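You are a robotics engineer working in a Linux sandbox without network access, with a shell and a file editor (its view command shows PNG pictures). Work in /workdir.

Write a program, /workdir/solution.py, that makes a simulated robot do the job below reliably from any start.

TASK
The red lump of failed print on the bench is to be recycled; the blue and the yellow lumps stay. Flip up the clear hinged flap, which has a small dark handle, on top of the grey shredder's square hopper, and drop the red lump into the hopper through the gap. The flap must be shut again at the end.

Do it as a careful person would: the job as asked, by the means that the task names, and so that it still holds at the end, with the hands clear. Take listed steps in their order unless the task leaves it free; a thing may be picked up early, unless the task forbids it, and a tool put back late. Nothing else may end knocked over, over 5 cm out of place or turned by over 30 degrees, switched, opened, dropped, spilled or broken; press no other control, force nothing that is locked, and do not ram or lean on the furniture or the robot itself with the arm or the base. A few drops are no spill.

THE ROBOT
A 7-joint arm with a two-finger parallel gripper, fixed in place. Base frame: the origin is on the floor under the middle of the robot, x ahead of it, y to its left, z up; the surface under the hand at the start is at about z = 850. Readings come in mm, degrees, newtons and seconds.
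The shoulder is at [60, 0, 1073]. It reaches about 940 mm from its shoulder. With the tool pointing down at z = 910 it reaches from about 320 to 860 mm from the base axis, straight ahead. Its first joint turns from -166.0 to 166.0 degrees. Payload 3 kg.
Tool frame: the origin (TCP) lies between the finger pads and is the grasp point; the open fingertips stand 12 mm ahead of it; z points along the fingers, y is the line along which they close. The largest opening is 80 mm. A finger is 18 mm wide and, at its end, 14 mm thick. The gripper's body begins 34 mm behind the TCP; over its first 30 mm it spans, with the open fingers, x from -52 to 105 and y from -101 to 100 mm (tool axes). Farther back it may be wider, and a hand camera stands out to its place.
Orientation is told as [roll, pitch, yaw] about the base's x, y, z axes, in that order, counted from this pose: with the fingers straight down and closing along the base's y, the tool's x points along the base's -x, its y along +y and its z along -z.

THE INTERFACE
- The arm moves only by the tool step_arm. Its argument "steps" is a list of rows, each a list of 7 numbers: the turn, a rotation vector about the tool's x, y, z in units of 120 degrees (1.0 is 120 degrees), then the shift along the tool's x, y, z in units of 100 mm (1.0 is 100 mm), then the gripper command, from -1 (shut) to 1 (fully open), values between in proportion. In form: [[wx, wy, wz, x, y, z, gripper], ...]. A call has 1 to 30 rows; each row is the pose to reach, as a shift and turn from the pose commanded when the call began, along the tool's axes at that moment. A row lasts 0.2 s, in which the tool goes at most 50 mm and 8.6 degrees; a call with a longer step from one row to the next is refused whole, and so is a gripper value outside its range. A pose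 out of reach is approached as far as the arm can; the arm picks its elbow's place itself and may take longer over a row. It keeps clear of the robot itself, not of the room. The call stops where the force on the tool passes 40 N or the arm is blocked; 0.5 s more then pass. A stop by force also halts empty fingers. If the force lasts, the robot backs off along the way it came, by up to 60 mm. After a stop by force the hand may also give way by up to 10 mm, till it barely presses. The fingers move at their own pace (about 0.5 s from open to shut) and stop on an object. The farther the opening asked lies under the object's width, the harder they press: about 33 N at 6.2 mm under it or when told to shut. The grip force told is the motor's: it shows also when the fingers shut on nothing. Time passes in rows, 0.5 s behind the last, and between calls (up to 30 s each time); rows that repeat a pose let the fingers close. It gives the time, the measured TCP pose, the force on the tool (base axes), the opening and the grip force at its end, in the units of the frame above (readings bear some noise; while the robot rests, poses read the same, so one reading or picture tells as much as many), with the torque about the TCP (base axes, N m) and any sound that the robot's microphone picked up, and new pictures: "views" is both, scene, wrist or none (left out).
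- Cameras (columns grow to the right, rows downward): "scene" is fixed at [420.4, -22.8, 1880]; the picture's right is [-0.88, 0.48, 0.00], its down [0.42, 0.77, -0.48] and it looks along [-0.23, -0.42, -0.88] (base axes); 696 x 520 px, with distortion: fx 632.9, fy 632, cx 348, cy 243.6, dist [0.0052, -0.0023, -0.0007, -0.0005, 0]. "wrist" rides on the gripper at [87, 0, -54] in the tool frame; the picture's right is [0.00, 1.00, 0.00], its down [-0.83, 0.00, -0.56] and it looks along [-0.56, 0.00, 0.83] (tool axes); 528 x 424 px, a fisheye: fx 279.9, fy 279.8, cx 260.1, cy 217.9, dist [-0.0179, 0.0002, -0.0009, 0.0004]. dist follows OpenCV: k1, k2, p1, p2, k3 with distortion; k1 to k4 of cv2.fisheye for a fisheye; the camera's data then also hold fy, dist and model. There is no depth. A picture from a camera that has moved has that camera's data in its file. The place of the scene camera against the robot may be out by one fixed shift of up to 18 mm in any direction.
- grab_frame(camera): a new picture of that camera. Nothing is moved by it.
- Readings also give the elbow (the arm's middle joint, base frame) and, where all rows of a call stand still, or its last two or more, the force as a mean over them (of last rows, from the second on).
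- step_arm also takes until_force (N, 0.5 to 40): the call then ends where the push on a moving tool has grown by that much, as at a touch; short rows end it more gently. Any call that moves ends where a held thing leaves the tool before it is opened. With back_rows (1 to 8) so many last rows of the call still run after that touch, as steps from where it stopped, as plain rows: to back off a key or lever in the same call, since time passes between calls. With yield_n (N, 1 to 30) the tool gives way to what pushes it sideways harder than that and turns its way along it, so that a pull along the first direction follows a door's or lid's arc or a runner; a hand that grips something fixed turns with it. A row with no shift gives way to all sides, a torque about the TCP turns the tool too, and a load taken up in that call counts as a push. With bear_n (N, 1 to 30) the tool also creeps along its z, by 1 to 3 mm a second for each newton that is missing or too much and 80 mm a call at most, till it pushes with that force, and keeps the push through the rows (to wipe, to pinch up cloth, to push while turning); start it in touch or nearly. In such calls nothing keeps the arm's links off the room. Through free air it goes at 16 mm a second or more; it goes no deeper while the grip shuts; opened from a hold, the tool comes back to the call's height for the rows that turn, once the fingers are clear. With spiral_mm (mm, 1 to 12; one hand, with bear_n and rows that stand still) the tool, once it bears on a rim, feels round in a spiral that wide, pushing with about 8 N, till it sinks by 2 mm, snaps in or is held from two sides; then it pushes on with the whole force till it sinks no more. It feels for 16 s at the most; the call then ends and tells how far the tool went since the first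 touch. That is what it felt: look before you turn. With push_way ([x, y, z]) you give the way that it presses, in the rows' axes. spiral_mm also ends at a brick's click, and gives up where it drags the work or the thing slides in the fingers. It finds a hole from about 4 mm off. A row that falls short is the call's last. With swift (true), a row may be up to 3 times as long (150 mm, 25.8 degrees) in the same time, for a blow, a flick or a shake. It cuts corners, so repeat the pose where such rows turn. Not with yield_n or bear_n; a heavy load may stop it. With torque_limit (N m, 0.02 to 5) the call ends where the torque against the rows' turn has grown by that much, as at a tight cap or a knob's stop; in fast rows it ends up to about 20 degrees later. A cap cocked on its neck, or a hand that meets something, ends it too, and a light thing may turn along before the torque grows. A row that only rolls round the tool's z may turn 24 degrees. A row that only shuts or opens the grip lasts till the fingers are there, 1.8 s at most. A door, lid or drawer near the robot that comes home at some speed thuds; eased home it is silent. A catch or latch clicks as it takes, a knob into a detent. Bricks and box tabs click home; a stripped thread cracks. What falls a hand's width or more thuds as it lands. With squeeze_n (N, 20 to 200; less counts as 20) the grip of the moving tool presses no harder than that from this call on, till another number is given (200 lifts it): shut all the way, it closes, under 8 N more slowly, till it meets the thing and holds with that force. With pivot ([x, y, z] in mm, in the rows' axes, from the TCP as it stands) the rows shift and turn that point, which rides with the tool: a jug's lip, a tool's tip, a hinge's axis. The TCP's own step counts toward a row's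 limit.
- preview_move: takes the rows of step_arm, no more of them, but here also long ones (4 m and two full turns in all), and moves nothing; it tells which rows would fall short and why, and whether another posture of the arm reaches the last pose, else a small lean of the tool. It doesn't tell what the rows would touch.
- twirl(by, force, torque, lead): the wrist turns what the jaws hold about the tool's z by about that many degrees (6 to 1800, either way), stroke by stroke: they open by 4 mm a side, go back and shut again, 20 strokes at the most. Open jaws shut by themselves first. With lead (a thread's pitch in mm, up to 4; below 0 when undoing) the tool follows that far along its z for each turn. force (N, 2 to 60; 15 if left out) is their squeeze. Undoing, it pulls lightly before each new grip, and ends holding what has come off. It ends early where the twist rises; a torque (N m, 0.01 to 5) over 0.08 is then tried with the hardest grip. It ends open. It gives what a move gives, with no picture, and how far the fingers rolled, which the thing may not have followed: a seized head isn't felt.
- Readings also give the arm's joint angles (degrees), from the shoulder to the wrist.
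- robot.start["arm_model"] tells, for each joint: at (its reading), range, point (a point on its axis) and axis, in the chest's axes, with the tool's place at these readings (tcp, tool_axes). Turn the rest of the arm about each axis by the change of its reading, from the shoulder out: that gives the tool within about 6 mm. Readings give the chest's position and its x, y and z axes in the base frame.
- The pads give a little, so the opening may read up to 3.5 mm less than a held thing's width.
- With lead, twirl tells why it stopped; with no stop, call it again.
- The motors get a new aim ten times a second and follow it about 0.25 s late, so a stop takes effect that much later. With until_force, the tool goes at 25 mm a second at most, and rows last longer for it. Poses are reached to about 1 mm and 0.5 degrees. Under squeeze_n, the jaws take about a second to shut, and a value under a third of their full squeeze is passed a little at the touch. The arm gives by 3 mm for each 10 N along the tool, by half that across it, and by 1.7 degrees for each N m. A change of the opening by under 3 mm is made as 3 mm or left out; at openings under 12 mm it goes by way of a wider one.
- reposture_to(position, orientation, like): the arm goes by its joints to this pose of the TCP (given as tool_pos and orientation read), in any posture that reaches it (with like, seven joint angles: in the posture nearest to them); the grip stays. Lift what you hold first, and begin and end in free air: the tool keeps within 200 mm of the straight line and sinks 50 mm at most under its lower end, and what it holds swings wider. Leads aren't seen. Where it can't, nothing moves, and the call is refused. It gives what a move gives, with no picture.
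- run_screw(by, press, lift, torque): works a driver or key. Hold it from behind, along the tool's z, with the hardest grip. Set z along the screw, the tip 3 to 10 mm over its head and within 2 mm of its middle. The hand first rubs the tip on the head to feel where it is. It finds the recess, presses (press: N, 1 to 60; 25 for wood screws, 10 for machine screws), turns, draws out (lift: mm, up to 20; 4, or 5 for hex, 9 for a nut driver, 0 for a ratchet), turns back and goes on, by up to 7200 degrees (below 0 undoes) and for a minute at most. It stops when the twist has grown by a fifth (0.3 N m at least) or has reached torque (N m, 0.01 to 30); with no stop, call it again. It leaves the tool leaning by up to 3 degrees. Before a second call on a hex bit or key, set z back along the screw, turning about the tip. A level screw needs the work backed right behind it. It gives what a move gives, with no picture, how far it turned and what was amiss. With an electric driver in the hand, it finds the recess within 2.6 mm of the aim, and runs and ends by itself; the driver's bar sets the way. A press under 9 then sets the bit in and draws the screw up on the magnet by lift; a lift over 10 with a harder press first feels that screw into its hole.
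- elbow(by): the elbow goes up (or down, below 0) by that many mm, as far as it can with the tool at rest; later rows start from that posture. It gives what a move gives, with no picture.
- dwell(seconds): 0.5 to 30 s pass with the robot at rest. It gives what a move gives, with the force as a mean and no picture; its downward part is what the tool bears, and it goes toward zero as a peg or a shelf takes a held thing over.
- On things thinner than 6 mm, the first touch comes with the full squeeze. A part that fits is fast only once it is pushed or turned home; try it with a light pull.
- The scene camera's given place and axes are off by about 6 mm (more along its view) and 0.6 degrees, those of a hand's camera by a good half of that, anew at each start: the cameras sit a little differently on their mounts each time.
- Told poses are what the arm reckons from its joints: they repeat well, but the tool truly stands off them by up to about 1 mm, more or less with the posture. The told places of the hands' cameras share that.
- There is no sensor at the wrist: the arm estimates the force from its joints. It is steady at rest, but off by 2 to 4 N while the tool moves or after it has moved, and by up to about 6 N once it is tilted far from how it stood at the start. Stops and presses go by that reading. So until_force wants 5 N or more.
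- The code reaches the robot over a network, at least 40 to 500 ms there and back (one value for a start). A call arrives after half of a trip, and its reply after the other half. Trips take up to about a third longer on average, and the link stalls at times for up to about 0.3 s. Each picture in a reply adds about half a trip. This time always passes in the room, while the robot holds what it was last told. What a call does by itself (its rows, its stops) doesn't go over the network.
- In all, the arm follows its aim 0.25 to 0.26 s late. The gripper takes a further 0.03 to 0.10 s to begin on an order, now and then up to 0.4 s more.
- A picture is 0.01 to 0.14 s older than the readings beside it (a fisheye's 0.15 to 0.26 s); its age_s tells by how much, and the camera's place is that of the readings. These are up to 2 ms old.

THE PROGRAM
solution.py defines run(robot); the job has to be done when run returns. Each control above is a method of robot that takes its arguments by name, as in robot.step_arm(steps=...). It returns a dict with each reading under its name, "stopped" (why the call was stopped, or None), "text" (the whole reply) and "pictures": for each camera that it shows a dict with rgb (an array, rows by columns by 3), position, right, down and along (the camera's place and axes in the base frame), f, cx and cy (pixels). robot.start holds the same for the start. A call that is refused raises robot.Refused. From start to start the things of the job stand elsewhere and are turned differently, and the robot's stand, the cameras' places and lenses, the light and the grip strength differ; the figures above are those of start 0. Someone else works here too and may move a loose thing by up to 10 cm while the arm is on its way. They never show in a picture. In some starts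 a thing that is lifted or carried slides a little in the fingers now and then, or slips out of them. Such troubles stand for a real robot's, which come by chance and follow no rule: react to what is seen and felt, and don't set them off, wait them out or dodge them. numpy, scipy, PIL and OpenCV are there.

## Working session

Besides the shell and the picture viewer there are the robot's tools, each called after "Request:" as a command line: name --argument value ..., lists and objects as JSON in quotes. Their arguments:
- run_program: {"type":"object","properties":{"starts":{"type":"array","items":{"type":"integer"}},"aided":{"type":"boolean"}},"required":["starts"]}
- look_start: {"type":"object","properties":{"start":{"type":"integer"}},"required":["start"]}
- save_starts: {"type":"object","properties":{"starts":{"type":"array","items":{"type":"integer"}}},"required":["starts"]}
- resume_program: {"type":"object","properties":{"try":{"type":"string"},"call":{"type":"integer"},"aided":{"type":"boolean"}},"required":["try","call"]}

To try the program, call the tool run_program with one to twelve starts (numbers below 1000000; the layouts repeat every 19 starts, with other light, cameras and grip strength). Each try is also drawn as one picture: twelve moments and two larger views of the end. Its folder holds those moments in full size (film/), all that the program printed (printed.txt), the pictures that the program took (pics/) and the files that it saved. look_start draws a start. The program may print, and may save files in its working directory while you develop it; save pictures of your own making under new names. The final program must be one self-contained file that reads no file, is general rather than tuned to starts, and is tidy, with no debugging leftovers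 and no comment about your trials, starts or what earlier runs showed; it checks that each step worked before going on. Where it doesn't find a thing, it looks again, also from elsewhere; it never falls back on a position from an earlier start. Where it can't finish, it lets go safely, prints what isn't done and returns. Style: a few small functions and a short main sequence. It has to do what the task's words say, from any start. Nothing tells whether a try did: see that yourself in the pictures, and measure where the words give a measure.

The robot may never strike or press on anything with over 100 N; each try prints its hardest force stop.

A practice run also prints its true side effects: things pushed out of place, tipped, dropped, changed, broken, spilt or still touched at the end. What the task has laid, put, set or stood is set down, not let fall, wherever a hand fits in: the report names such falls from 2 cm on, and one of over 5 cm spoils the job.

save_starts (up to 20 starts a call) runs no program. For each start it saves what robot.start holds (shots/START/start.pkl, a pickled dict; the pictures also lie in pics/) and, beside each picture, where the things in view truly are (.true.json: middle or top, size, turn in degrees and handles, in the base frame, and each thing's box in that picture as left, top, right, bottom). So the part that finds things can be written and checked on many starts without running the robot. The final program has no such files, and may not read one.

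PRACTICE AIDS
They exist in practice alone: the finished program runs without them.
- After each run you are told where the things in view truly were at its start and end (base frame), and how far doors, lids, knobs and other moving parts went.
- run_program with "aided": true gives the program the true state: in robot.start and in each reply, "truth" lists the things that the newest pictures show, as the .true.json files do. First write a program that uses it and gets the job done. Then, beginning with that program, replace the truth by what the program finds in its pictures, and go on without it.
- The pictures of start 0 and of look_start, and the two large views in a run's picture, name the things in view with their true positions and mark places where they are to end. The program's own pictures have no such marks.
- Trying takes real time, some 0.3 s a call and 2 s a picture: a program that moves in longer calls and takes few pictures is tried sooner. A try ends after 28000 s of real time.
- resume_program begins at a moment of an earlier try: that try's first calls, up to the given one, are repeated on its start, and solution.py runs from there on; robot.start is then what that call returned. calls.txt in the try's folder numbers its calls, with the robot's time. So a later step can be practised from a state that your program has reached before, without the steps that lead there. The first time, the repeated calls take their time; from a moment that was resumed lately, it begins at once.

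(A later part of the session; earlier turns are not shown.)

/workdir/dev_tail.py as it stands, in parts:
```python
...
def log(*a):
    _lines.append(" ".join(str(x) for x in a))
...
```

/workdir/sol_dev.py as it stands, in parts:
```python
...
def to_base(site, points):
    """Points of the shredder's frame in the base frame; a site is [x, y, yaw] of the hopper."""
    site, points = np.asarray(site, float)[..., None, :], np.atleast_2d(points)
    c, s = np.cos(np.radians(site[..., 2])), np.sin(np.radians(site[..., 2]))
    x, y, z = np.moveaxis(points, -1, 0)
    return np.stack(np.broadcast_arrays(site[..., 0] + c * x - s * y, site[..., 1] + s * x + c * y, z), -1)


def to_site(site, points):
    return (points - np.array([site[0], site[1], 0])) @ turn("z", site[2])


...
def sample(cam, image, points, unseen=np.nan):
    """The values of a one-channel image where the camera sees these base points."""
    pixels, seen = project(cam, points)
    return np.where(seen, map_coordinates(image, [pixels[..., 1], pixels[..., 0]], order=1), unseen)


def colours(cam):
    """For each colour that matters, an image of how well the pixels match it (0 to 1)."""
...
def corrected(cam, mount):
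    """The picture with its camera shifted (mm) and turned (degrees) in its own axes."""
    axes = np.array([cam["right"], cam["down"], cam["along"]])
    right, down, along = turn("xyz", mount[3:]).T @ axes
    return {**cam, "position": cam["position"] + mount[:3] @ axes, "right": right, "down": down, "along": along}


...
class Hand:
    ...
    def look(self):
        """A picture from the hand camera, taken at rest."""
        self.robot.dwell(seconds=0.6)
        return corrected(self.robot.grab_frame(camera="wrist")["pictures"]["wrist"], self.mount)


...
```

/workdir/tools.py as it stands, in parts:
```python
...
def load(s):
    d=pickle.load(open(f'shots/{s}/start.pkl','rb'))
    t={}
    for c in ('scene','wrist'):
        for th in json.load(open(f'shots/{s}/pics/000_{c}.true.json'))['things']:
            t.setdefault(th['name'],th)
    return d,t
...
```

View /workdir/runs/012_start5/film.png

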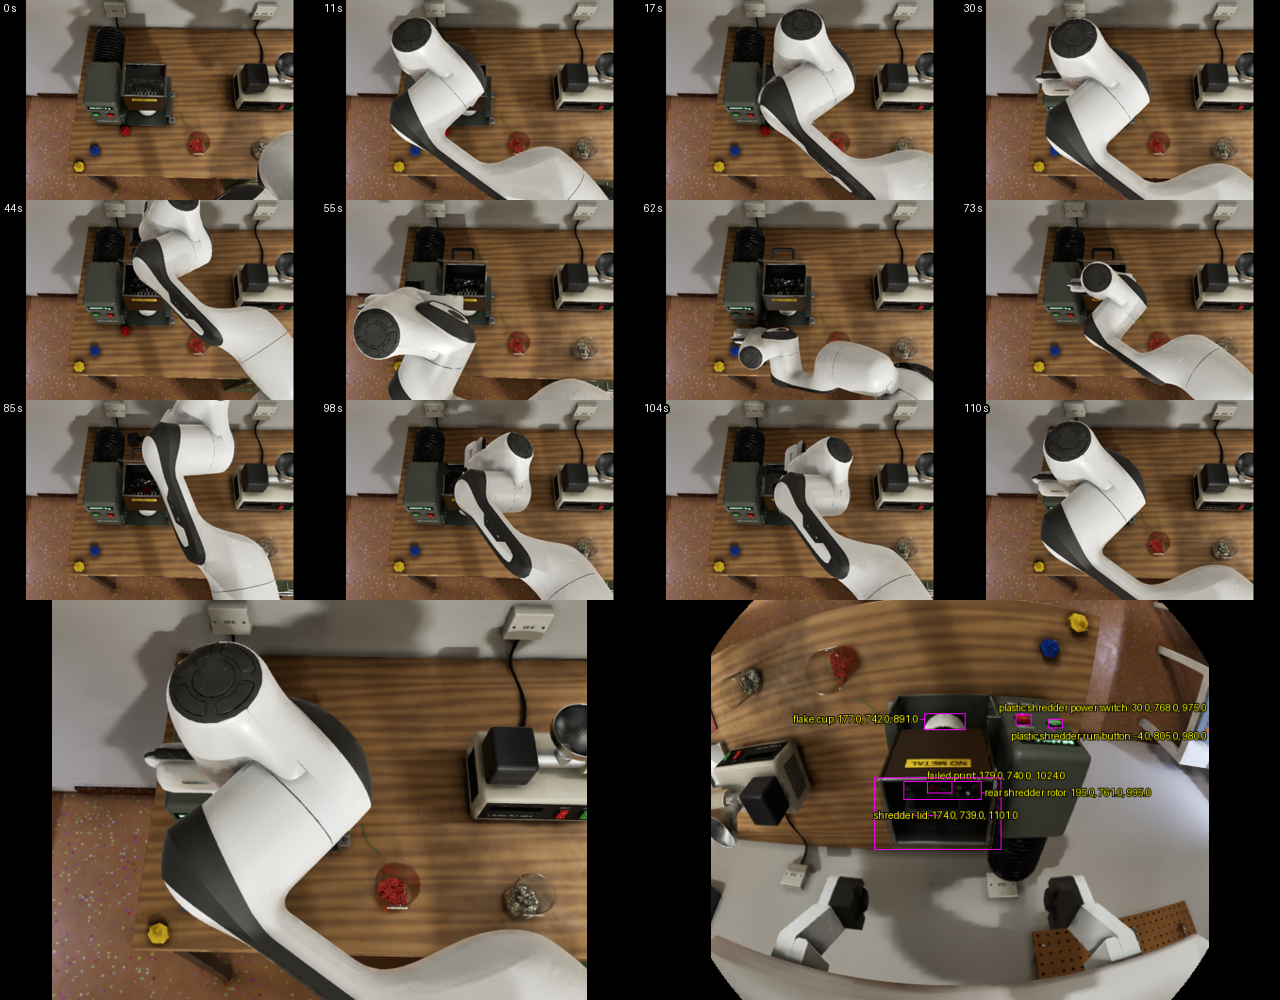

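Request:
run_program --starts '[19,20,23,25,26,27,28,29]' --aided true

```text
start 19: the program ran to its end; ended at 104 s after 65 calls; force stops 0; side effects: none; picture: runs/013_start19/film.png
truly, at the start (base frame, mm): failed print middle [511.0, -287.0, 863.0], turned 126.0 degrees; shredder hopper top [250.0, -450.0, 1015.0], turned 180.0 degrees; shredder lid middle [250.0, -446.0, 1101.0], turned to -0.0 degrees (shut 0.0, open 100.0); front shredder rotor middle [250.0, -424.0, 995.0], turned to 0.0 degrees (shut 0.0, open 360.0); rear shredder rotor middle [250.0, -476.0, 995.0], turned to 0.0 degrees (shut 0.0, open 360.0); plastic shredder power switch middle [372.0, -365.0, 975.0], turned to 7.0 degrees (shut -7.0, open 7.0); flake jar middle [60.0, -290.0, 893.0], turned 180.0 degrees
truly, at the end (base frame, mm): failed print middle [245.0, -487.0, 1033.0], turned -13.0 degrees; shredder lid middle [250.0, -446.0, 1101.0], turned to -0.0 degrees (shut 0.0, open 100.0); plastic shredder power switch middle [372.0, -365.0, 975.0], turned to 7.0 degrees (shut -7.0, open 7.0); rear shredder rotor middle [250.0, -476.0, 995.0], turned to -0.0 degrees (shut 0.0, open 360.0); plastic shredder run button middle [422.0, -367.0, 980.0], slid to -0.0 (shut 0.0, open 3.0); flake cup middle [250.0, -450.0, 891.0], turned 180.0 degrees
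truly, parts that move: shredder lid turns from 0 (shut) to 100 (open) degrees: -0 at the start, -0 to 79.1 on the way, -0 at the end; front shredder rotor turns from 0 (shut) to 360 (open) degrees: 0 at the start, 0 to 0 on the way, -0 at the end; rear shredder rotor turns from 0 (shut) to 360 (open) degrees: 0 at the start, 0 to 0 on the way, -0 at the end; plastic shredder power switch turns from -7 (shut) to 7 (open) degrees: 7 at the start, 7 to 7 on the way, 7 at the end; plastic shredder run button slides from 0 (shut) to 3 (open) mm: -0 at the start, -0 to -0 on the way, -0 at the end

start 20: the program ran to its end; ended at 106 s after 66 calls; force stops 0; side effects: none; picture: runs/013_start20/film.png
truly, at the start (base frame, mm): failed print middle [308.0, 257.0, 863.0], turned -35.0 degrees; shredder hopper top [500.0, 300.0, 1015.0], turned -90.0 degrees; shredder lid middle [496.0, 300.0, 1101.0], turned to -0.0 degrees (shut 0.0, open 100.0); front shredder rotor middle [474.0, 300.0, 995.0], turned to 0.0 degrees (shut 0.0, open 360.0)
truly, at the end (base frame, mm): failed print middle [502.0, 299.0, 1025.0], turned -176.0 degrees; shredder lid middle [496.0, 300.0, 1101.0], turned to -0.0 degrees (shut 0.0, open 100.0); plastic shredder power switch middle [415.0, 422.0, 975.0], turned to 7.0 degrees (shut -7.0, open 7.0); rear shredder rotor middle [526.0, 300.0, 995.0], turned to 0.0 degrees (shut 0.0, open 360.0); plastic shredder run button middle [417.0, 472.0, 980.0], slid to -0.0 (shut 0.0, open 3.0); flake cup middle [500.0, 300.0, 891.0], turned -90.0 degrees; failed print middle [350.0, 385.0, 863.0], turned 50.0 degrees
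truly, parts that move: shredder lid turns from 0 (shut) to 100 (open) degrees: -0 at the start, -0 to 78.5 on the way, -0 at the end; front shredder rotor turns from 0 (shut) to 360 (open) degrees: 0 at the start, 0 to 0 on the way, -0 at the end; rear shredder rotor turns from 0 (shut) to 360 (open) degrees: 0 at the start, 0 to 0 on the way, 0 at the end; plastic shredder power switch turns from -7 (shut) to 7 (open) degrees: 7 at the start, 7 to 7 on the way, 7 at the end; plastic shredder run button slides from 0 (shut) to 3 (open) mm: -0 at the start, -0 to -0 on the way, -0 at the end

start 23: the program ran to its end; ended at 101 s after 63 calls; force stops 0; side effects: none; picture: runs/013_start23/film.png
truly, at the start (base frame, mm): failed print middle [192.0, -239.0, 863.0], turned -76.0 degrees; shredder lid middle [527.0, -174.0, 1101.0], turned to -0.0 degrees (shut 0.0, open 100.0)
truly, at the end (base frame, mm): failed print middle [548.0, -160.0, 1024.0], turned 96.0 degrees; shredder lid middle [527.0, -174.0, 1101.0], turned to -0.0 degrees (shut 0.0, open 100.0); front shredder rotor middle [512.0, -158.0, 995.0], turned to -0.0 degrees (shut 0.0, open 360.0); plastic shredder power switch middle [556.0, -30.0, 975.0], turned to 7.0 degrees (shut -7.0, open 7.0); rear shredder rotor middle [549.0, -195.0, 995.0], turned to 0.0 degrees (shut 0.0, open 360.0); plastic shredder run button middle [593.0, 4.0, 980.0], slid to -0.0 (shut 0.0, open 3.0); failed print middle [426.0, -69.0, 863.0], turned 5.0 degrees; flake cup middle [530.0, -177.0, 891.0], turned -135.0 degrees; failed print middle [419.0, 9.0, 863.0], turned 55.0 degrees
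truly, parts that move: shredder lid turns from 0 (shut) to 100 (open) degrees: -0 at the start, -0 to 78.5 on the way, -0 at the end; plastic shredder run button slides from 0 (shut) to 3 (open) mm: -0 at the start, -0 to -0 on the way, -0 at the end; plastic shredder power switch turns from -7 (shut) to 7 (open) degrees: 7 at the start, 7 to 7 on the way, 7 at the end; front shredder rotor turns from 0 (shut) to 360 (open) degrees: 0 at the start, 0 to 0 on the way, -0 at the end; rear shredder rotor turns from 0 (shut) to 360 (open) degrees: 0 at the start, 0 to 0 on the way, 0 at the end; filament extruder heater switch turns from -7 (shut) to 7 (open) degrees: -7 at the start, -7 to -7 on the way, -7 at the end; filament extruder auger switch turns from -7 (shut) to 7 (open) degrees: -7 at the start, -7 to -7 on the way, -7 at the end

start 25: the program ran to its end; ended at 118 s after 62 calls; force stops 0; side effects: none; picture: runs/013_start25/film.png
truly, at the start (base frame, mm): failed print middle [276.0, 221.0, 863.0], turned -24.0 degrees; shredder hopper top [450.0, 300.0, 1015.0], turned -90.0 degrees
truly, at the end (base frame, mm): failed print middle [450.0, 271.0, 1024.0], turned 90.0 degrees; shredder hopper top [450.0, 300.0, 1015.0], turned -90.0 degrees; shredder lid middle [446.0, 300.0, 1101.0], turned to -0.0 degrees (shut 0.0, open 100.0); front shredder rotor middle [424.0, 300.0, 995.0], turned to 0.0 degrees (shut 0.0, open 360.0); plastic shredder power switch middle [365.0, 422.0, 975.0], turned to 7.0 degrees (shut -7.0, open 7.0); rear shredder rotor middle [476.0, 300.0, 995.0], turned to 0.0 degrees (shut 0.0, open 360.0); plastic shredder run button middle [367.0, 472.0, 980.0], slid to -0.0 (shut 0.0, open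 3.0); flake cup middle [450.0, 300.0, 891.0], turned -90.0 degrees; failed print middle [300.0, 382.0, 863.0], turned 50.0 degrees
truly, parts that move: shredder lid turns from 0 (shut) to 100 (open) degrees: -0 at the start, -0 to 78.9 on the way, -0 at the end; front shredder rotor turns from 0 (shut) to 360 (open) degrees: 0 at the start, 0 to 0 on the way, 0 at the end; plastic shredder power switch turns from -7 (shut) to 7 (open) degrees: 7 at the start, 7 to 7 on the way, 7 at the end; plastic shredder run button slides from 0 (shut) to 3 (open) mm: -0 at the start, -0 to -0 on the way, -0 at the end; rear shredder rotor turns from 0 (shut) to 360 (open) degrees: 0 at the start, 0 to 0 on the way, 0 at the end

start 26: the program ran to its end; ended at 121 s after 68 calls; force stops 0; side effects: none; picture: runs/013_start26/film.png
truly, at the start (base frame, mm): failed print middle [327.0, 466.0, 863.0], turned -98.0 degrees; shredder hopper top [500.0, 550.0, 1015.0], turned -90.0 degrees
truly, at the end (base frame, mm): failed print middle [500.0, 520.0, 1024.0], turned 36.0 degrees; shredder hopper top [500.0, 550.0, 1015.0], turned -90.0 degrees; shredder lid middle [496.0, 550.0, 1101.0], turned to -0.0 degrees (shut 0.0, open 100.0); front shredder rotor middle [474.0, 550.0, 995.0], turned to -0.0 degrees (shut 0.0, open 360.0); plastic shredder power switch middle [415.0, 672.0, 975.0], turned to 7.0 degrees (shut -7.0, open 7.0); rear shredder rotor middle [526.0, 550.0, 995.0], turned to 0.0 degrees (shut 0.0, open 360.0); plastic shredder run button middle [417.0, 722.0, 980.0], slid to -0.0 (shut 0.0, open 3.0); flake cup middle [500.0, 550.0, 891.0], turned -90.0 degrees
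truly, parts that move: shredder lid turns from 0 (shut) to 100 (open) degrees: -0 at the start, -0 to 78.4 on the way, -0 at the end; front shredder rotor turns from 0 (shut) to 360 (open) degrees: 0 at the start, 0 to 0 on the way, -0 at the end; rear shredder rotor turns from 0 (shut) to 360 (open) degrees: 0 at the start, 0 to 0 on the way, 0 at the end; plastic shredder power switch turns from -7 (shut) to 7 (open) degrees: 7 at the start, 7 to 7 on the way, 7 at the end; plastic shredder run button slides from 0 (shut) to 3 (open) mm: -0 at the start, -0 to -0 on the way, -0 at the end

start 27: the program ran to its end; ended at 97 s after 62 calls; force stops 0; side effects: none; picture: runs/013_start27/film.png
truly, at the start (base frame, mm): failed print middle [275.0, 250.0, 863.0], turned 82.0 degrees; shredder hopper top [450.0, 300.0, 1015.0], turned -90.0 degrees; shredder lid middle [446.0, 300.0, 1101.0], turned to -0.0 degrees (shut 0.0, open 100.0); front shredder rotor middle [424.0, 300.0, 995.0], turned to 0.0 degrees (shut 0.0, open 360.0); rear shredder rotor middle [476.0, 300.0, 995.0], turned to 0.0 degrees (shut 0.0, open 360.0); plastic shredder power switch middle [365.0, 422.0, 975.0], turned to 7.0 degrees (shut -7.0, open 7.0); plastic shredder run button middle [367.0, 472.0, 980.0], slid to -0.0 (shut 0.0, open 3.0)
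truly, at the end (base frame, mm): failed print middle [450.0, 312.0, 1030.0], turned -124.0 degrees; shredder hopper top [450.0, 300.0, 1015.0], turned -90.0 degrees; shredder lid middle [446.0, 300.0, 1101.0], turned to -0.0 degrees (shut 0.0, open 100.0); front shredder rotor middle [424.0, 300.0, 995.0], turned to -0.0 degrees (shut 0.0, open 360.0); plastic shredder power switch middle [365.0, 422.0, 975.0], turned to 7.0 degrees (shut -7.0, open 7.0); rear shredder rotor middle [476.0, 300.0, 995.0], turned to 0.0 degrees (shut 0.0, open 360.0); plastic shredder run button middle [367.0, 472.0, 980.0], slid to -0.0 (shut 0.0, open 3.0); flake cup middle [450.0, 300.0, 891.0], turned -90.0 degrees; failed print middle [300.0, 382.0, 863.0], turned 50.0 degrees
truly, parts that move: shredder lid turns from 0 (shut) to 100 (open) degrees: -0 at the start, -0 to 79.4 on the way, -0 at the end; front shredder rotor turns from 0 (shut) to 360 (open) degrees: 0 at the start, 0 to 0 on the way, -0 at the end; rear shredder rotor turns from 0 (shut) to 360 (open) degrees: 0 at the start, 0 to 0 on the way, 0 at the end; plastic shredder power switch turns from -7 (shut) to 7 (open) degrees: 7 at the start, 7 to 7 on the way, 7 at the end; plastic shredder run button slides from 0 (shut) to 3 (open) mm: -0 at the start, -0 to -0 on the way, -0 at the end

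start 28: the program ran to its end; ended at 98 s after 63 calls; force stops 1, the hardest at 40 N; side effects: none; picture: runs/013_start28/film.png
truly, at the start (base frame, mm): failed print middle [257.0, 301.0, 863.0], turned -70.0 degrees; shredder hopper top [500.0, 250.0, 1015.0], turned -90.0 degrees
truly, at the end (base frame, mm): failed print middle [500.0, 246.0, 1024.0], turned -90.0 degrees; shredder hopper top [500.0, 250.0, 1015.0], turned -90.0 degrees; shredder lid middle [496.0, 250.0, 1101.0], turned to -0.0 degrees (shut 0.0, open 100.0); front shredder rotor middle [474.0, 250.0, 995.0], turned to 0.1 degrees (shut 0.0, open 360.0); plastic shredder power switch middle [415.0, 372.0, 975.0], turned to 7.0 degrees (shut -7.0, open 7.0); rear shredder rotor middle [526.0, 250.0, 995.0], turned to 0.0 degrees (shut 0.0, open 360.0); plastic shredder run button middle [417.0, 422.0, 980.0], slid to -0.0 (shut 0.0, open 3.0); flake cup middle [500.0, 250.0, 891.0], turned -90.0 degrees
truly, parts that move: shredder lid turns from 0 (shut) to 100 (open) degrees: -0 at the start, -0 to 79 on the way, -0 at the end; front shredder rotor turns from 0 (shut) to 360 (open) degrees: 0 at the start, 0 to 0.1 on the way, 0.1 at the end; plastic shredder power switch turns from -7 (shut) to 7 (open) degrees: 7 at the start, 7 to 7 on the way, 7 at the end; rear shredder rotor turns from 0 (shut) to 360 (open) degrees: 0 at the start, 0 to 0 on the way, 0 at the end; plastic shredder run button slides from 0 (shut) to 3 (open) mm: -0 at the start, -0 to -0 on the way, -0 at the end

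start 29: the program ran to its end; ended at 102 s after 64 calls; force stops 0; side effects: none; picture: runs/013_start29/film.png
truly, at the start (base frame, mm): failed print middle [345.0, 597.0, 863.0], turned 49.0 degrees; shredder hopper top [106.0, 672.0, 1015.0], turned 45.0 degrees
truly, at the end (base frame, mm): failed print middle [107.0, 672.0, 1024.0], turned 96.0 degrees; shredder lid middle [109.0, 669.0, 1101.0], turned to -0.0 degrees (shut 0.0, open 100.0); plastic shredder power switch middle [80.0, 525.0, 975.0], turned to 7.0 degrees (shut -7.0, open 7.0); rear shredder rotor middle [88.0, 690.0, 995.0], turned to 0.0 degrees (shut 0.0, open 360.0); plastic shredder run button middle [43.0, 491.0, 980.0], slid to -0.0 (shut 0.0, open 3.0); failed print middle [215.0, 569.0, 863.0], turned -175.0 degrees; flake cup middle [106.0, 672.0, 891.0], turned 45.0 degrees; failed print middle [222.0, 491.0, 863.0], turned -125.0 degrees
truly, parts that move: shredder lid turns from 0 (shut) to 100 (open) degrees: -0 at the start, -0 to 75.3 on the way, -0 at the end; plastic shredder power switch turns from -7 (shut) to 7 (open) degrees: 7 at the start, 7 to 7 on the way, 7 at the end; front shredder rotor turns from 0 (shut) to 360 (open) degrees: 0 at the start, 0 to 0.1 on the way, 0.1 at the end; plastic shredder run button slides from 0 (shut) to 3 (open) mm: -0 at the start, -0 to -0 on the way, -0 at the end; rear shredder rotor turns from 0 (shut) to 360 (open) degrees: 0 at the start, 0 to 0 on the way, 0 at the end; filament extruder heater switch turns from -7 (shut) to 7 (open) degrees: -7 at the start, -7 to -7 on the way, -7 at the end
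```

```bash
cd /workdir && cat > summ.py <<'EOF'
import sys, glob, pickle, re, numpy as np
for d in sorted(glob.glob('runs/%s_*' % sys.argv[1])):
    L = open(d + '/log.txt').read().split('\n')
    calls = pickle.load(open(d + '/calls.pkl', 'rb'))
    F = [(round(float(np.linalg.norm(r['ft_force'])),1), i+1) for i, (n, k, r) in enumerate(calls) if 'ft_force' in r]
    print('==', d, 'maxF', sorted(F)[-2:], 'routes min', min([float(l.split()[2]) for l in L if l.startswith('route')] or [0]),
          'share', [l.split()[-1][:4] for l in L if l.startswith('fit')], 'spot', [l.split()[-1][:4] for l in L if l.startswith('spot')], 'hovers', sum(l.startswith('lump') for l in L),
          'heard', [(i+1, r['heard']) for i, (n, k, r) in enumerate(calls) if r.get('heard')])
    for l in L:
        if 'RETRY' in l or 'REFUSED' in l: print('   ', l[:200])
    for i, (n, k, r) in enumerate(calls):
        if r.get('stopped'): print('    stop', i+1, n, r['stopped'][:150])
    p = open(d + '/printed.txt').read().strip()
    if p: print('    printed:', p[:400])
EOF
python3 summ.py 013; grep '^  ' runs/013_start28/log.txt | tail -12 | cut -c1-220
```

```text
== runs/013_start19 maxF [(6.0, 23), (7.1, 57)] routes min 1.17 share ['0.92'] spot ['0.87'] hovers 1 heard [(58, 'click')]
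== runs/013_start20 maxF [(6.0, 58), (6.2, 21)] routes min 1.01 share ['0.96'] spot ['0.75'] hovers 1 heard [(59, 'click')]
== runs/013_start23 maxF [(8.4, 56), (9.6, 55)] routes min 1.06 share ['0.94'] spot ['0.79'] hovers 1 heard [(56, 'click')]
== runs/013_start25 maxF [(8.4, 56), (10.8, 55)] routes min 1.08 share ['0.95'] spot ['0.77'] hovers 1 heard [(56, 'click')]
== runs/013_start26 maxF [(5.0, 21), (5.8, 61)] routes min 1.0 share ['0.97'] spot ['0.89'] hovers 1 heard [(62, 'click')]
== runs/013_start27 maxF [(5.2, 19), (5.7, 54)] routes min 1.14 share ['0.95'] spot ['0.81'] hovers 1 heard [(56, 'click')]
== runs/013_start28 maxF [(9.5, 54), (11.9, 55)] routes min 1.07 share ['0.94'] spot ['0.80'] hovers 1 heard [(56, 'click')]
    stop 56 step_arm stopped in row 1: the force on the tool passed its limit at 40 N (the readings are from after the stop); the commanded pose is now the measured one
== runs/013_start29 maxF [(5.1, 57), (6.4, 22)] routes min 1.09 share ['0.95'] spot ['0.83'] hovers 1 heard [(58, 'click')]
   52 step 84.6 [464.2, 250.8, 1144.3] F [3.2, 0.7, 0.6] gap 9.7 32.7  [6.5] 
   53 step 86.0 [461.1, 250.8, 1136.4] F [2.7, -1.0, 6.5] gap 9.4 31.8  [2.1] 
   54 step 86.8 [460.9, 250.8, 1135.9] F [1.7, -1.8, 9.2] gap 9.4 32.2  [1.8] 
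   55 step 87.6 [460.9, 250.8, 1135.3] F [3.6, 0.7, 11.3] gap 9.4 32.0  [1.6] 
   56 step 88.5 [459.8, 250.7, 1132.2] F [-0.5, -1.4, 1.2] gap 9.7 32.1 stopped in row 1: the force on the tool passed its limit at 40 N (the readings are from af [-0.0] ['heard: click', 'stops so far: 1, the hardest at 
   57 step 89.7 [459.8, 250.7, 1132.2] F [-1.1, -1.9, 0.5] gap 21.6 0.0  [-0.0] ['stops so far: 1, the hardest at 40 N']
   58 step 90.9 [463.5, 250.0, 1181.9] F [-2.4, -2.5, 0.1] gap 21.6 0.1  [-0.0] ['stops so far: 1, the hardest at 40 N']
   59 step 92.4 [463.5, 250.0, 1181.7] F [-2.3, -2.5, 0.3] gap 80.0 0.1  [-0.0] ['stops so far: 1, the hardest at 40 N']
   60 repo 93.2 [463.5, 249.9, 1181.7] F [-2.4, -2.5, 0.2] gap 80.0 0.1  [-0.0] ['stops so far: 1, the hardest at 40 N']
   61 repo 94.8 [431.4, 260.7, 1222.1] F [1.5, -0.9, 0.4] gap 80.0 0.0  [-0.0] ['stops so far: 1, the hardest at 40 N']
   62 repo 96.4 [396.2, 268.0, 1259.0] F [1.1, -3.1, 0.8] gap 80.0 0.1  [-0.0] ['stops so far: 1, the hardest at 40 N']
   63 repo 98.0 [358.7, 270.0, 1292.8] F [1.5, -1.6, 0.6] gap 80.0 0.1  [-0.0] ['stops so far: 1, the hardest at 40 N']
```

Request:
run_program --starts '[30,31,32,33,35,36,37]' --aided true

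```text
start 30: the program ran to its end; ended at 99 s after 65 calls; force stops 0; side effects: none; picture: runs/014_start30/film.png
truly, at the start (base frame, mm): failed print middle [296.0, 237.0, 863.0], turned 141.0 degrees; shredder hopper top [450.0, 300.0, 1015.0], turned -90.0 degrees; shredder lid middle [446.0, 300.0, 1101.0], turned to -0.0 degrees (shut 0.0, open 100.0)
truly, at the end (base frame, mm): shredder lid middle [446.0, 300.0, 1101.0], turned to -0.0 degrees (shut 0.0, open 100.0); front shredder rotor middle [424.0, 300.0, 995.0], turned to -0.0 degrees (shut 0.0, open 360.0); plastic shredder power switch middle [365.0, 422.0, 975.0], turned to 7.0 degrees (shut -7.0, open 7.0); rear shredder rotor middle [476.0, 300.0, 995.0], turned to -0.0 degrees (shut 0.0, open 360.0); plastic shredder run button middle [367.0, 472.0, 980.0], slid to -0.0 (shut 0.0, open 3.0); flake cup middle [450.0, 300.0, 891.0], turned -90.0 degrees; failed print middle [300.0, 415.0, 863.0], turned 50.0 degrees
truly, parts that move: shredder lid turns from 0 (shut) to 100 (open) degrees: -0 at the start, -0 to 78.5 on the way, -0 at the end; front shredder rotor turns from 0 (shut) to 360 (open) degrees: 0 at the start, 0 to 0 on the way, -0 at the end; rear shredder rotor turns from 0 (shut) to 360 (open) degrees: 0 at the start, 0 to 0 on the way, -0 at the end; plastic shredder power switch turns from -7 (shut) to 7 (open) degrees: 7 at the start, 7 to 7 on the way, 7 at the end; plastic shredder run button slides from 0 (shut) to 3 (open) mm: -0 at the start, -0 to -0 on the way, -0 at the end

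start 31: the program ran to its end; ended at 107 s after 64 calls; force stops 0; side effects: none; picture: runs/014_start31/film.png
truly, at the start (base frame, mm): failed print middle [360.0, 579.0, 863.0], turned -48.0 degrees; shredder hopper top [601.0, 459.0, 1015.0], turned -45.0 degrees; shredder lid middle [598.0, 456.0, 1101.0], turned to -0.0 degrees (shut 0.0, open 100.0)
truly, at the end (base frame, mm): failed print middle [588.0, 476.0, 1027.0], turned 32.0 degrees; shredder lid middle [598.0, 456.0, 1101.0], turned to -0.0 degrees (shut 0.0, open 100.0); plastic shredder power switch middle [454.0, 485.0, 975.0], turned to 7.0 degrees (shut -7.0, open 7.0); rear shredder rotor middle [620.0, 478.0, 995.0], turned to 0.0 degrees (shut 0.0, open 360.0); plastic shredder run button middle [421.0, 522.0, 980.0], slid to -0.0 (shut 0.0, open 3.0); flake cup middle [601.0, 459.0, 891.0], turned -45.0 degrees
truly, parts that move: shredder lid turns from 0 (shut) to 100 (open) degrees: -0 at the start, -0 to 61.3 on the way, -0 at the end; front shredder rotor turns from 0 (shut) to 360 (open) degrees: 0 at the start, -0.1 to 0 on the way, -0.1 at the end; plastic shredder power switch turns from -7 (shut) to 7 (open) degrees: 7 at the start, 7 to 7 on the way, 7 at the end; rear shredder rotor turns from 0 (shut) to 360 (open) degrees: 0 at the start, 0 to 0 on the way, 0 at the end; plastic shredder run button slides from 0 (shut) to 3 (open) mm: -0 at the start, -0 to -0 on the way, -0 at the end

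start 32: the program ran to its end; ended at 104 s after 64 calls; force stops 0; side effects: none; picture: runs/014_start32/film.png
truly, at the start (base frame, mm): failed print middle [197.0, 259.0, 863.0], turned -155.0 degrees; shredder hopper top [450.0, 300.0, 1015.0], turned -90.0 degrees; shredder lid middle [446.0, 300.0, 1101.0], turned to -0.0 degrees (shut 0.0, open 100.0); plastic shredder run button middle [367.0, 472.0, 980.0], slid to -0.0 (shut 0.0, open 3.0); plastic shredder power switch middle [365.0, 422.0, 975.0], turned to 7.0 degrees (shut -7.0, open 7.0)
truly, at the end (base frame, mm): failed print middle [489.0, 285.0, 1031.0], turned 69.0 degrees; shredder lid middle [446.0, 300.0, 1101.0], turned to -0.0 degrees (shut 0.0, open 100.0); plastic shredder power switch middle [365.0, 422.0, 975.0], turned to 7.0 degrees (shut -7.0, open 7.0); rear shredder rotor middle [476.0, 300.0, 995.0], turned to -0.0 degrees (shut 0.0, open 360.0); plastic shredder run button middle [367.0, 472.0, 980.0], slid to -0.0 (shut 0.0, open 3.0); flake cup middle [450.0, 300.0, 891.0], turned -90.0 degrees; failed print middle [300.0, 387.0, 863.0], turned 50.0 degrees
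truly, parts that move: shredder lid turns from 0 (shut) to 100 (open) degrees: -0 at the start, -0 to 78.9 on the way, -0 at the end; plastic shredder run button slides from 0 (shut) to 3 (open) mm: -0 at the start, -0 to -0 on the way, -0 at the end; plastic shredder power switch turns from -7 (shut) to 7 (open) degrees: 7 at the start, 7 to 7 on the way, 7 at the end; front shredder rotor turns from 0 (shut) to 360 (open) degrees: 0 at the start, 0 to 0 on the way, 0 at the end; rear shredder rotor turns from 0 (shut) to 360 (open) degrees: 0 at the start, 0 to 0 on the way, -0 at the end

start 33: the program ran to its end; ended at 118 s after 64 calls; force stops 0; side effects: none; picture: runs/014_start33/film.png
truly, at the start (base frame, mm): failed print middle [299.0, 395.0, 863.0], turned -22.0 degrees; shredder lid middle [446.0, 250.0, 1101.0], turned to -0.0 degrees (shut 0.0, open 100.0); front shredder rotor middle [424.0, 250.0, 995.0], turned to 0.0 degrees (shut 0.0, open 360.0); rear shredder rotor middle [476.0, 250.0, 995.0], turned to 0.0 degrees (shut 0.0, open 360.0); plastic shredder power switch middle [365.0, 372.0, 975.0], turned to 7.0 degrees (shut -7.0, open 7.0)
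truly, at the end (base frame, mm): failed print middle [448.0, 284.0, 1025.0], turned -100.0 degrees; shredder lid middle [446.0, 250.0, 1101.0], turned to -0.0 degrees (shut 0.0, open 100.0); plastic shredder power switch middle [365.0, 372.0, 975.0], turned to 7.0 degrees (shut -7.0, open 7.0); rear shredder rotor middle [476.0, 250.0, 995.0], turned to 0.0 degrees (shut 0.0, open 360.0); plastic shredder run button middle [367.0, 422.0, 980.0], slid to -0.0 (shut 0.0, open 3.0); failed print middle [300.0, 299.0, 863.0], turned 50.0 degrees; flake cup middle [450.0, 250.0, 891.0], turned -90.0 degrees; failed print middle [240.0, 349.0, 863.0], turned 100.0 degrees
truly, parts that move: shredder lid turns from 0 (shut) to 100 (open) degrees: -0 at the start, -0 to 79.3 on the way, -0 at the end; front shredder rotor turns from 0 (shut) to 360 (open) degrees: 0 at the start, 0 to 0 on the way, 0 at the end; rear shredder rotor turns from 0 (shut) to 360 (open) degrees: 0 at the start, 0 to 0 on the way, 0 at the end; plastic shredder power switch turns from -7 (shut) to 7 (open) degrees: 7 at the start, 7 to 7 on the way, 7 at the end; plastic shredder run button slides from 0 (shut) to 3 (open) mm: -0 at the start, -0 to -0 on the way, -0 at the end

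start 35: the program ran to its end; ended at 106 s after 64 calls; force stops 0; side effects: none; picture: runs/014_start35/film.png
truly, at the start (base frame, mm): failed print middle [570.0, 460.0, 863.0], turned -11.0 degrees; shredder hopper top [700.0, 250.0, 1015.0], turned -90.0 degrees; shredder lid middle [696.0, 250.0, 1101.0], turned to -0.0 degrees (shut 0.0, open 100.0)
truly, at the end (base frame, mm): failed print middle [669.0, 243.0, 1034.0], turned -58.0 degrees; shredder hopper top [700.0, 250.0, 1015.0], turned -90.0 degrees; shredder lid middle [696.0, 250.0, 1101.0], turned to -0.0 degrees (shut 0.0, open 100.0); front shredder rotor middle [674.0, 250.0, 995.0], turned to 0.0 degrees (shut 0.0, open 360.0); plastic shredder power switch middle [615.0, 372.0, 975.0], turned to 7.0 degrees (shut -7.0, open 7.0); rear shredder rotor middle [726.0, 250.0, 995.0], turned to 0.0 degrees (shut 0.0, open 360.0); plastic shredder run button middle [617.0, 422.0, 980.0], slid to -0.0 (shut 0.0, open 3.0); flake cup middle [700.0, 250.0, 891.0], turned -90.0 degrees; failed print middle [550.0, 337.0, 863.0], turned 50.0 degrees
truly, parts that move: shredder lid turns from 0 (shut) to 100 (open) degrees: -0 at the start, -0 to 63.8 on the way, -0 at the end; front shredder rotor turns from 0 (shut) to 360 (open) degrees: 0 at the start, 0 to 0 on the way, 0 at the end; rear shredder rotor turns from 0 (shut) to 360 (open) degrees: 0 at the start, 0 to 0 on the way, 0 at the end; plastic shredder power switch turns from -7 (shut) to 7 (open) degrees: 7 at the start, 7 to 7 on the way, 7 at the end; plastic shredder run button slides from 0 (shut) to 3 (open) mm: -0 at the start, -0 to -0 on the way, -0 at the end

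start 36: the program ran to its end; ended at 97 s after 60 calls; force stops 0; side effects: none; picture: runs/014_start36/film.png
truly, at the start (base frame, mm): failed print middle [607.0, 484.0, 863.0], turned 16.0 degrees; shredder hopper top [318.0, 530.0, 1015.0], turned 45.0 degrees; shredder lid middle [321.0, 527.0, 1101.0], turned to -0.0 degrees (shut 0.0, open 100.0)
truly, at the end (base frame, mm): failed print middle [314.0, 527.0, 1024.0], turned 45.0 degrees; shredder lid middle [321.0, 527.0, 1101.0], turned to -0.0 degrees (shut 0.0, open 100.0); front shredder rotor middle [337.0, 512.0, 995.0], turned to 0.0 degrees (shut 0.0, open 360.0); plastic shredder power switch middle [292.0, 384.0, 975.0], turned to 7.0 degrees (shut -7.0, open 7.0); rear shredder rotor middle [300.0, 549.0, 995.0], turned to -0.0 degrees (shut 0.0, open 360.0); plastic shredder run button middle [255.0, 350.0, 980.0], slid to -0.0 (shut 0.0, open 3.0); flake cup middle [318.0, 530.0, 891.0], turned 45.0 degrees; failed print middle [374.0, 374.0, 863.0], turned -175.0 degrees; failed print middle [381.0, 296.0, 863.0], turned -125.0 degrees
truly, parts that move: shredder lid turns from 0 (shut) to 100 (open) degrees: -0 at the start, -0 to 79.3 on the way, -0 at the end; front shredder rotor turns from 0 (shut) to 360 (open) degrees: 0 at the start, 0 to 0 on the way, 0 at the end; rear shredder rotor turns from 0 (shut) to 360 (open) degrees: 0 at the start, 0 to 0 on the way, -0 at the end; plastic shredder power switch turns from -7 (shut) to 7 (open) degrees: 7 at the start, 7 to 7 on the way, 7 at the end; plastic shredder run button slides from 0 (shut) to 3 (open) mm: -0 at the start, -0 to -0 on the way, -0 at the end; filament extruder heater switch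 turns from -7 (shut) to 7 (open) degrees: -7 at the start, -7 to -7 on the way, -7 at the end; filament extruder auger switch turns from -7 (shut) to 7 (open) degrees: -7 at the start, -7 to -7 on the way, -7 at the end

start 37: the program ran to its end; ended at 97 s after 59 calls; force stops 0; side effects: none; picture: runs/014_start37/film.png
truly, at the start (base frame, mm): failed print middle [620.0, 313.0, 863.0], turned -63.0 degrees; shredder hopper top [350.0, 500.0, 1015.0], turned 0.0 degrees
truly, at the end (base frame, mm): failed print middle [337.0, 471.0, 1033.0], turned -118.0 degrees; shredder lid middle [350.0, 496.0, 1101.0], turned to -0.0 degrees (shut 0.0, open 100.0); front shredder rotor middle [350.0, 474.0, 995.0], turned to 0.0 degrees (shut 0.0, open 360.0); plastic shredder power switch middle [228.0, 415.0, 975.0], turned to 7.0 degrees (shut -7.0, open 7.0); rear shredder rotor middle [350.0, 526.0, 995.0], turned to 0.0 degrees (shut 0.0, open 360.0); plastic shredder run button middle [178.0, 417.0, 980.0], slid to -0.0 (shut 0.0, open 3.0); failed print middle [345.0, 350.0, 863.0], turned 140.0 degrees; flake cup middle [350.0, 500.0, 891.0], turned 0.0 degrees; failed print middle [295.0, 290.0, 863.0], turned -170.0 degrees
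truly, parts that move: shredder lid turns from 0 (shut) to 100 (open) degrees: -0 at the start, -0 to 78.3 on the way, -0 at the end; front shredder rotor turns from 0 (shut) to 360 (open) degrees: 0 at the start, 0 to 0 on the way, 0 at the end; plastic shredder power switch turns from -7 (shut) to 7 (open) degrees: 7 at the start, 7 to 7 on the way, 7 at the end; rear shredder rotor turns from 0 (shut) to 360 (open) degrees: 0 at the start, 0 to 0 on the way, 0 at the end; plastic shredder run button slides from 0 (shut) to 3 (open) mm: -0 at the start, -0 to -0 on the way, -0 at the end; filament extruder heater switch turns from -7 (shut) to 7 (open) degrees: -7 at the start, -7 to -7 on the way, -7 at the end; filament extruder auger switch turns from -7 (shut) to 7 (open) degrees: -7 at the start, -7 to -7 on the way, -7 at the end
```

```bash
cd /workdir && python3 summ.py 014; grep hopper runs/014_start30/log.txt; ls runs/014_start30/pics runs/014_start30/film
```

```text
== runs/014_start30 maxF [(6.5, 58), (9.4, 57)] routes min 1.01 share ['0.95'] spot ['0.87'] hovers 1 heard [(58, 'click')]
== runs/014_start31 maxF [(3.0, 38), (5.0, 56)] routes min 1.3 share ['0.96'] spot ['0.82'] hovers 1 heard [(57, 'click')]
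== runs/014_start32 maxF [(7.4, 57), (9.3, 56)] routes min 1.03 share ['0.94'] spot ['0.80'] hovers 1 heard [(57, 'click')]
== runs/014_start33 maxF [(9.7, 58), (11.2, 57)] routes min 1.01 share ['0.97'] spot ['0.84'] hovers 1 heard [(58, 'click')]
== runs/014_start35 maxF [(11.8, 58), (12.6, 57)] routes min 1.19 share ['0.95'] spot ['0.85'] hovers 1 heard [(58, 'click')]
== runs/014_start36 maxF [(5.9, 54), (8.2, 53)] routes min 1.01 share ['0.96'] spot ['0.85'] hovers 1 heard [(54, 'click')]
== runs/014_start37 maxF [(6.5, 20), (7.5, 52)] routes min 1.21 share ['0.96'] spot ['0.79'] hovers 1 heard [(53, 'click')]
hopper [array([  -3.5,  -22.6, 1030. ])]
runs/014_start30/film:
00_0s.png
01_12s.png
02_17s.png
03_29s.png
04_41s.png
05_47s.png
06_58s.png
07_64s.png
08_74s.png
09_87s.png
10_94s.png
11_99s.png

runs/014_start30/pics:
000_scene.json
000_scene.png
000_wrist.json
000_wrist.png
006_wrist.json
006_wrist.png
013_wrist.json
013_wrist.png
018_wrist.json
018_wrist.png
039_wrist.json
039_wrist.png
060_wrist.json
060_wrist.png
```

View /workdir/runs/014_start30/film.png

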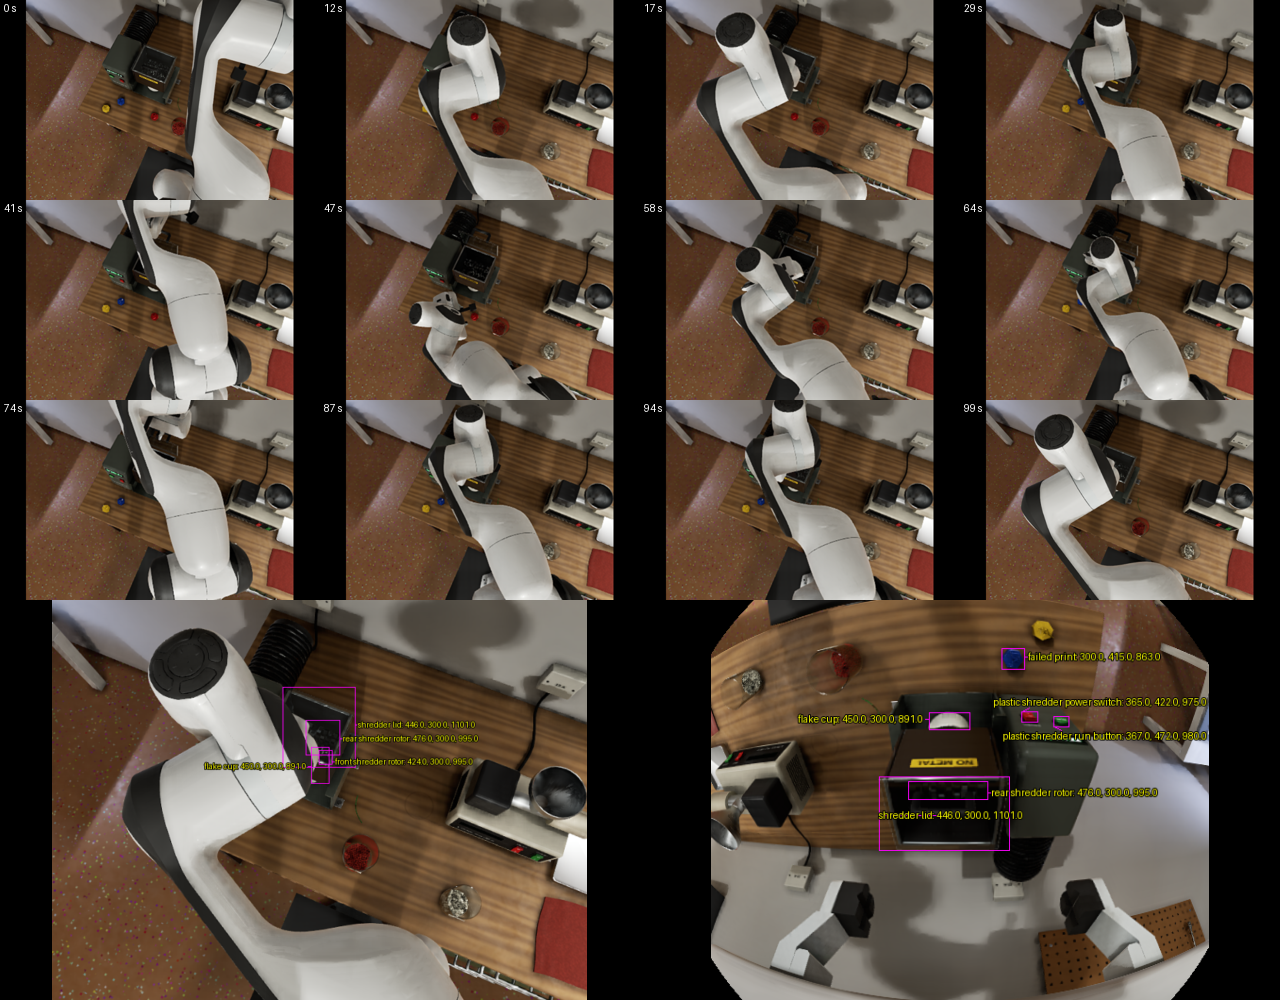

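```bash
cd /workdir && cat > hop.py <<'EOF'
import sys, glob, numpy as np, cv2, pickle, re
from PIL import Image, ImageDraw
import sol_dev as S
tiles = []
for pat in sys.argv[1:]:
  for d in sorted(glob.glob('runs/%s_*' % pat)):
    f = sorted(glob.glob(d + '/pics/*_wrist.png'))[-1]
    im = Image.open(f).convert('RGB').crop((170, 190, 350, 370)).resize((200, 200))
    ImageDraw.Draw(im).text((2, 2), d[5:], fill=(255, 255, 0))
    tiles.append(np.array(im))
while len(tiles) % 6: tiles.append(np.zeros_like(tiles[0]))
Image.fromarray(np.vstack([np.hstack(tiles[i:i+6]) for i in range(0, len(tiles), 6)])).save('pics/hop.png')
EOF
python3 hop.py 012 013 014
```

```text
(no output)
```

View /workdir/pics/hop.png

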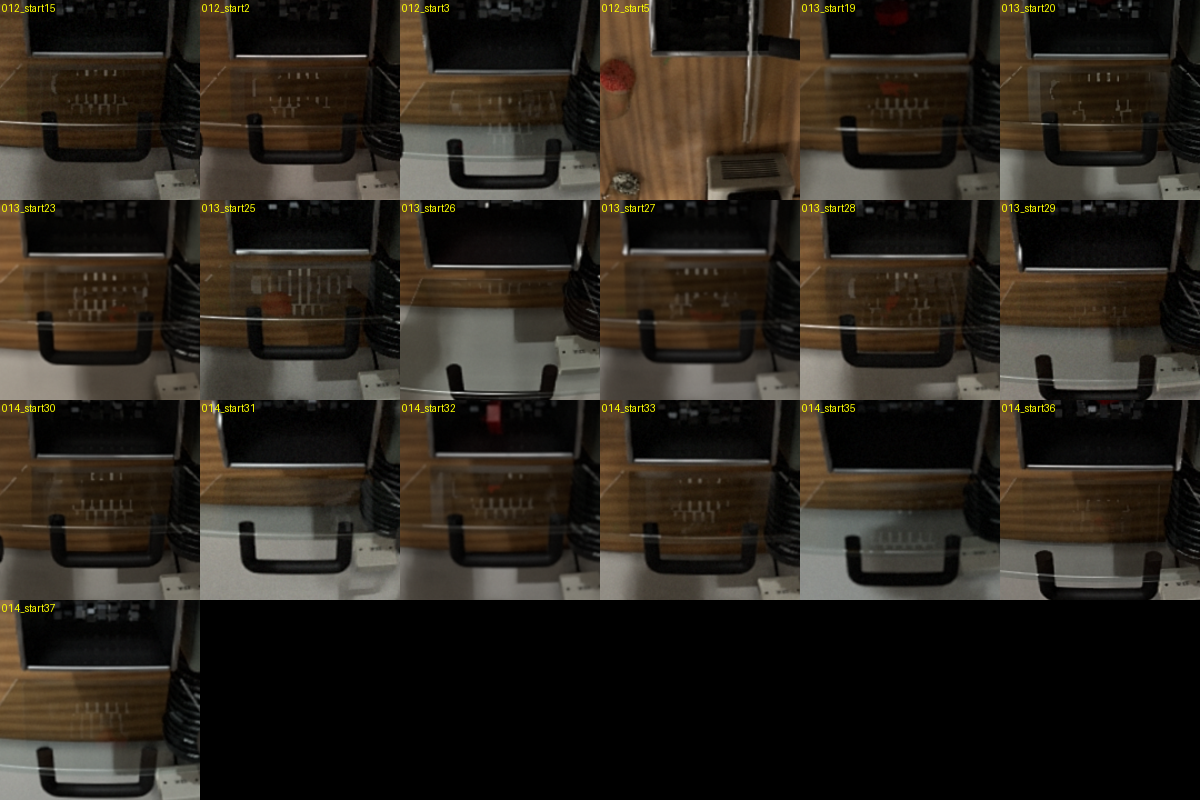

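```bash
cd /workdir && sed -i 's/crop((170, 190, 350, 370))/crop((180, 85, 340, 245))/' hop.py && python3 hop.py 012 013 014
```

```text
(no output)
```

View /workdir/pics/hop.png

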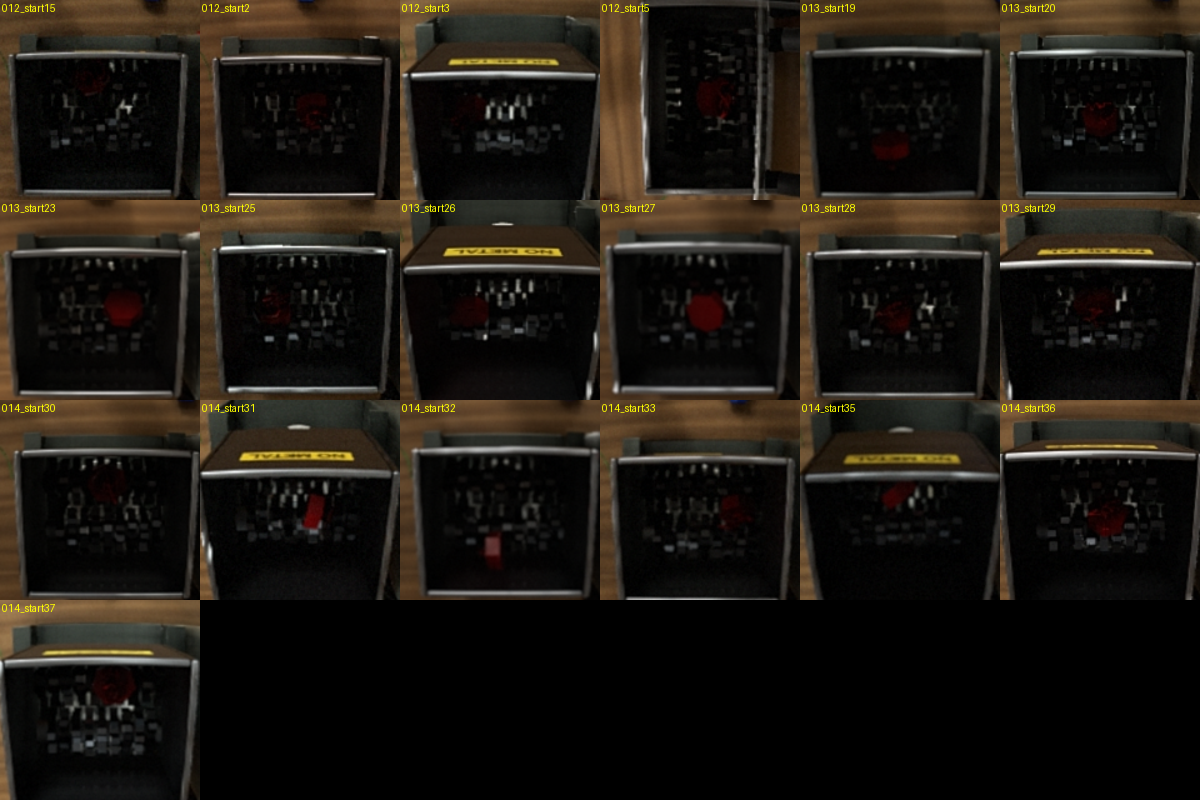

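```bash
cd /workdir && cat > t_hop.py <<'EOF'
import sys, glob, pickle, numpy as np, cv2
import sol_dev as S
np.set_printoptions(suppress=True, precision=1, linewidth=200)
for pat in sys.argv[1:]:
  for d in sorted(glob.glob('runs/%s_*' % pat)):
    calls = pickle.load(open(d + '/calls.pkl', 'rb'))
    L = open(d + '/log.txt').read().split('\n')
    fit = [l for l in L if l.startswith('fit')][-1].replace('[', ' ').replace(']', ' ').split()[1:]
    site, mount = np.array(fit[:3], float), np.array(fit[3:9], float)
    cams = [r['pictures']['wrist'] for n, k, r in calls if n == 'grab_frame']
    cam = S.corrected(cams[-1], mount)
    cells = np.stack(np.meshgrid(np.arange(-62, 62, 2), np.arange(-52, 52, 2), [1030]), -1)[:, :, 0]
    pts = S.to_base(site, cells)
    m = cv2.GaussianBlur(S.sample(cam, S.colours(cam)['red'], pts, 0), (0, 0), 2)
    rgb = cv2.GaussianBlur(cam['rgb'].astype(np.float32), (0, 0), 1)
    ch = [cv2.GaussianBlur(S.sample(cam, rgb[..., i], pts, 0), (0, 0), 2) for i in range(3)]
    ex = np.log(ch[0] + 6) - np.log(ch[1] + 6)
    i = np.unravel_index(ex.argmax(), ex.shape)
    seen = set()
    for n, k, r in calls:
        for t in r.get('truth', []):
            if t['name'] in ('failed print', 'flake jar', 'pellet cup') or 'cup' in t['name'] or 'jar' in t['name']:
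                p = S.to_site(site, np.array(t['middle'], float))
                if p[2] < 900 and p[2] > 850: seen.add((t['name'][:7], int(round(p[0] / 10)), int(round(p[1] / 10))))
    print(d[5:], 'area', 4 * (m > .5).sum(), 'rgb', np.array([c[i] for c in ch]), 'ex max %.2f median %.2f' % (ex.max(), np.median(ex)), 'area>.35', 4 * (ex > .35).sum(), sorted(x[1:] for x in seen if x[0] == 'failed '))
EOF
python3 t_hop.py 012 013 014
```

```text
Traceback (most recent call last):
  File "/workdir/t_hop.py", line 23, in <module>
    p = S.to_site(site, np.array(t['middle'], float))
                                 ~^^^^^^^^^^
KeyError: 'middle'
```

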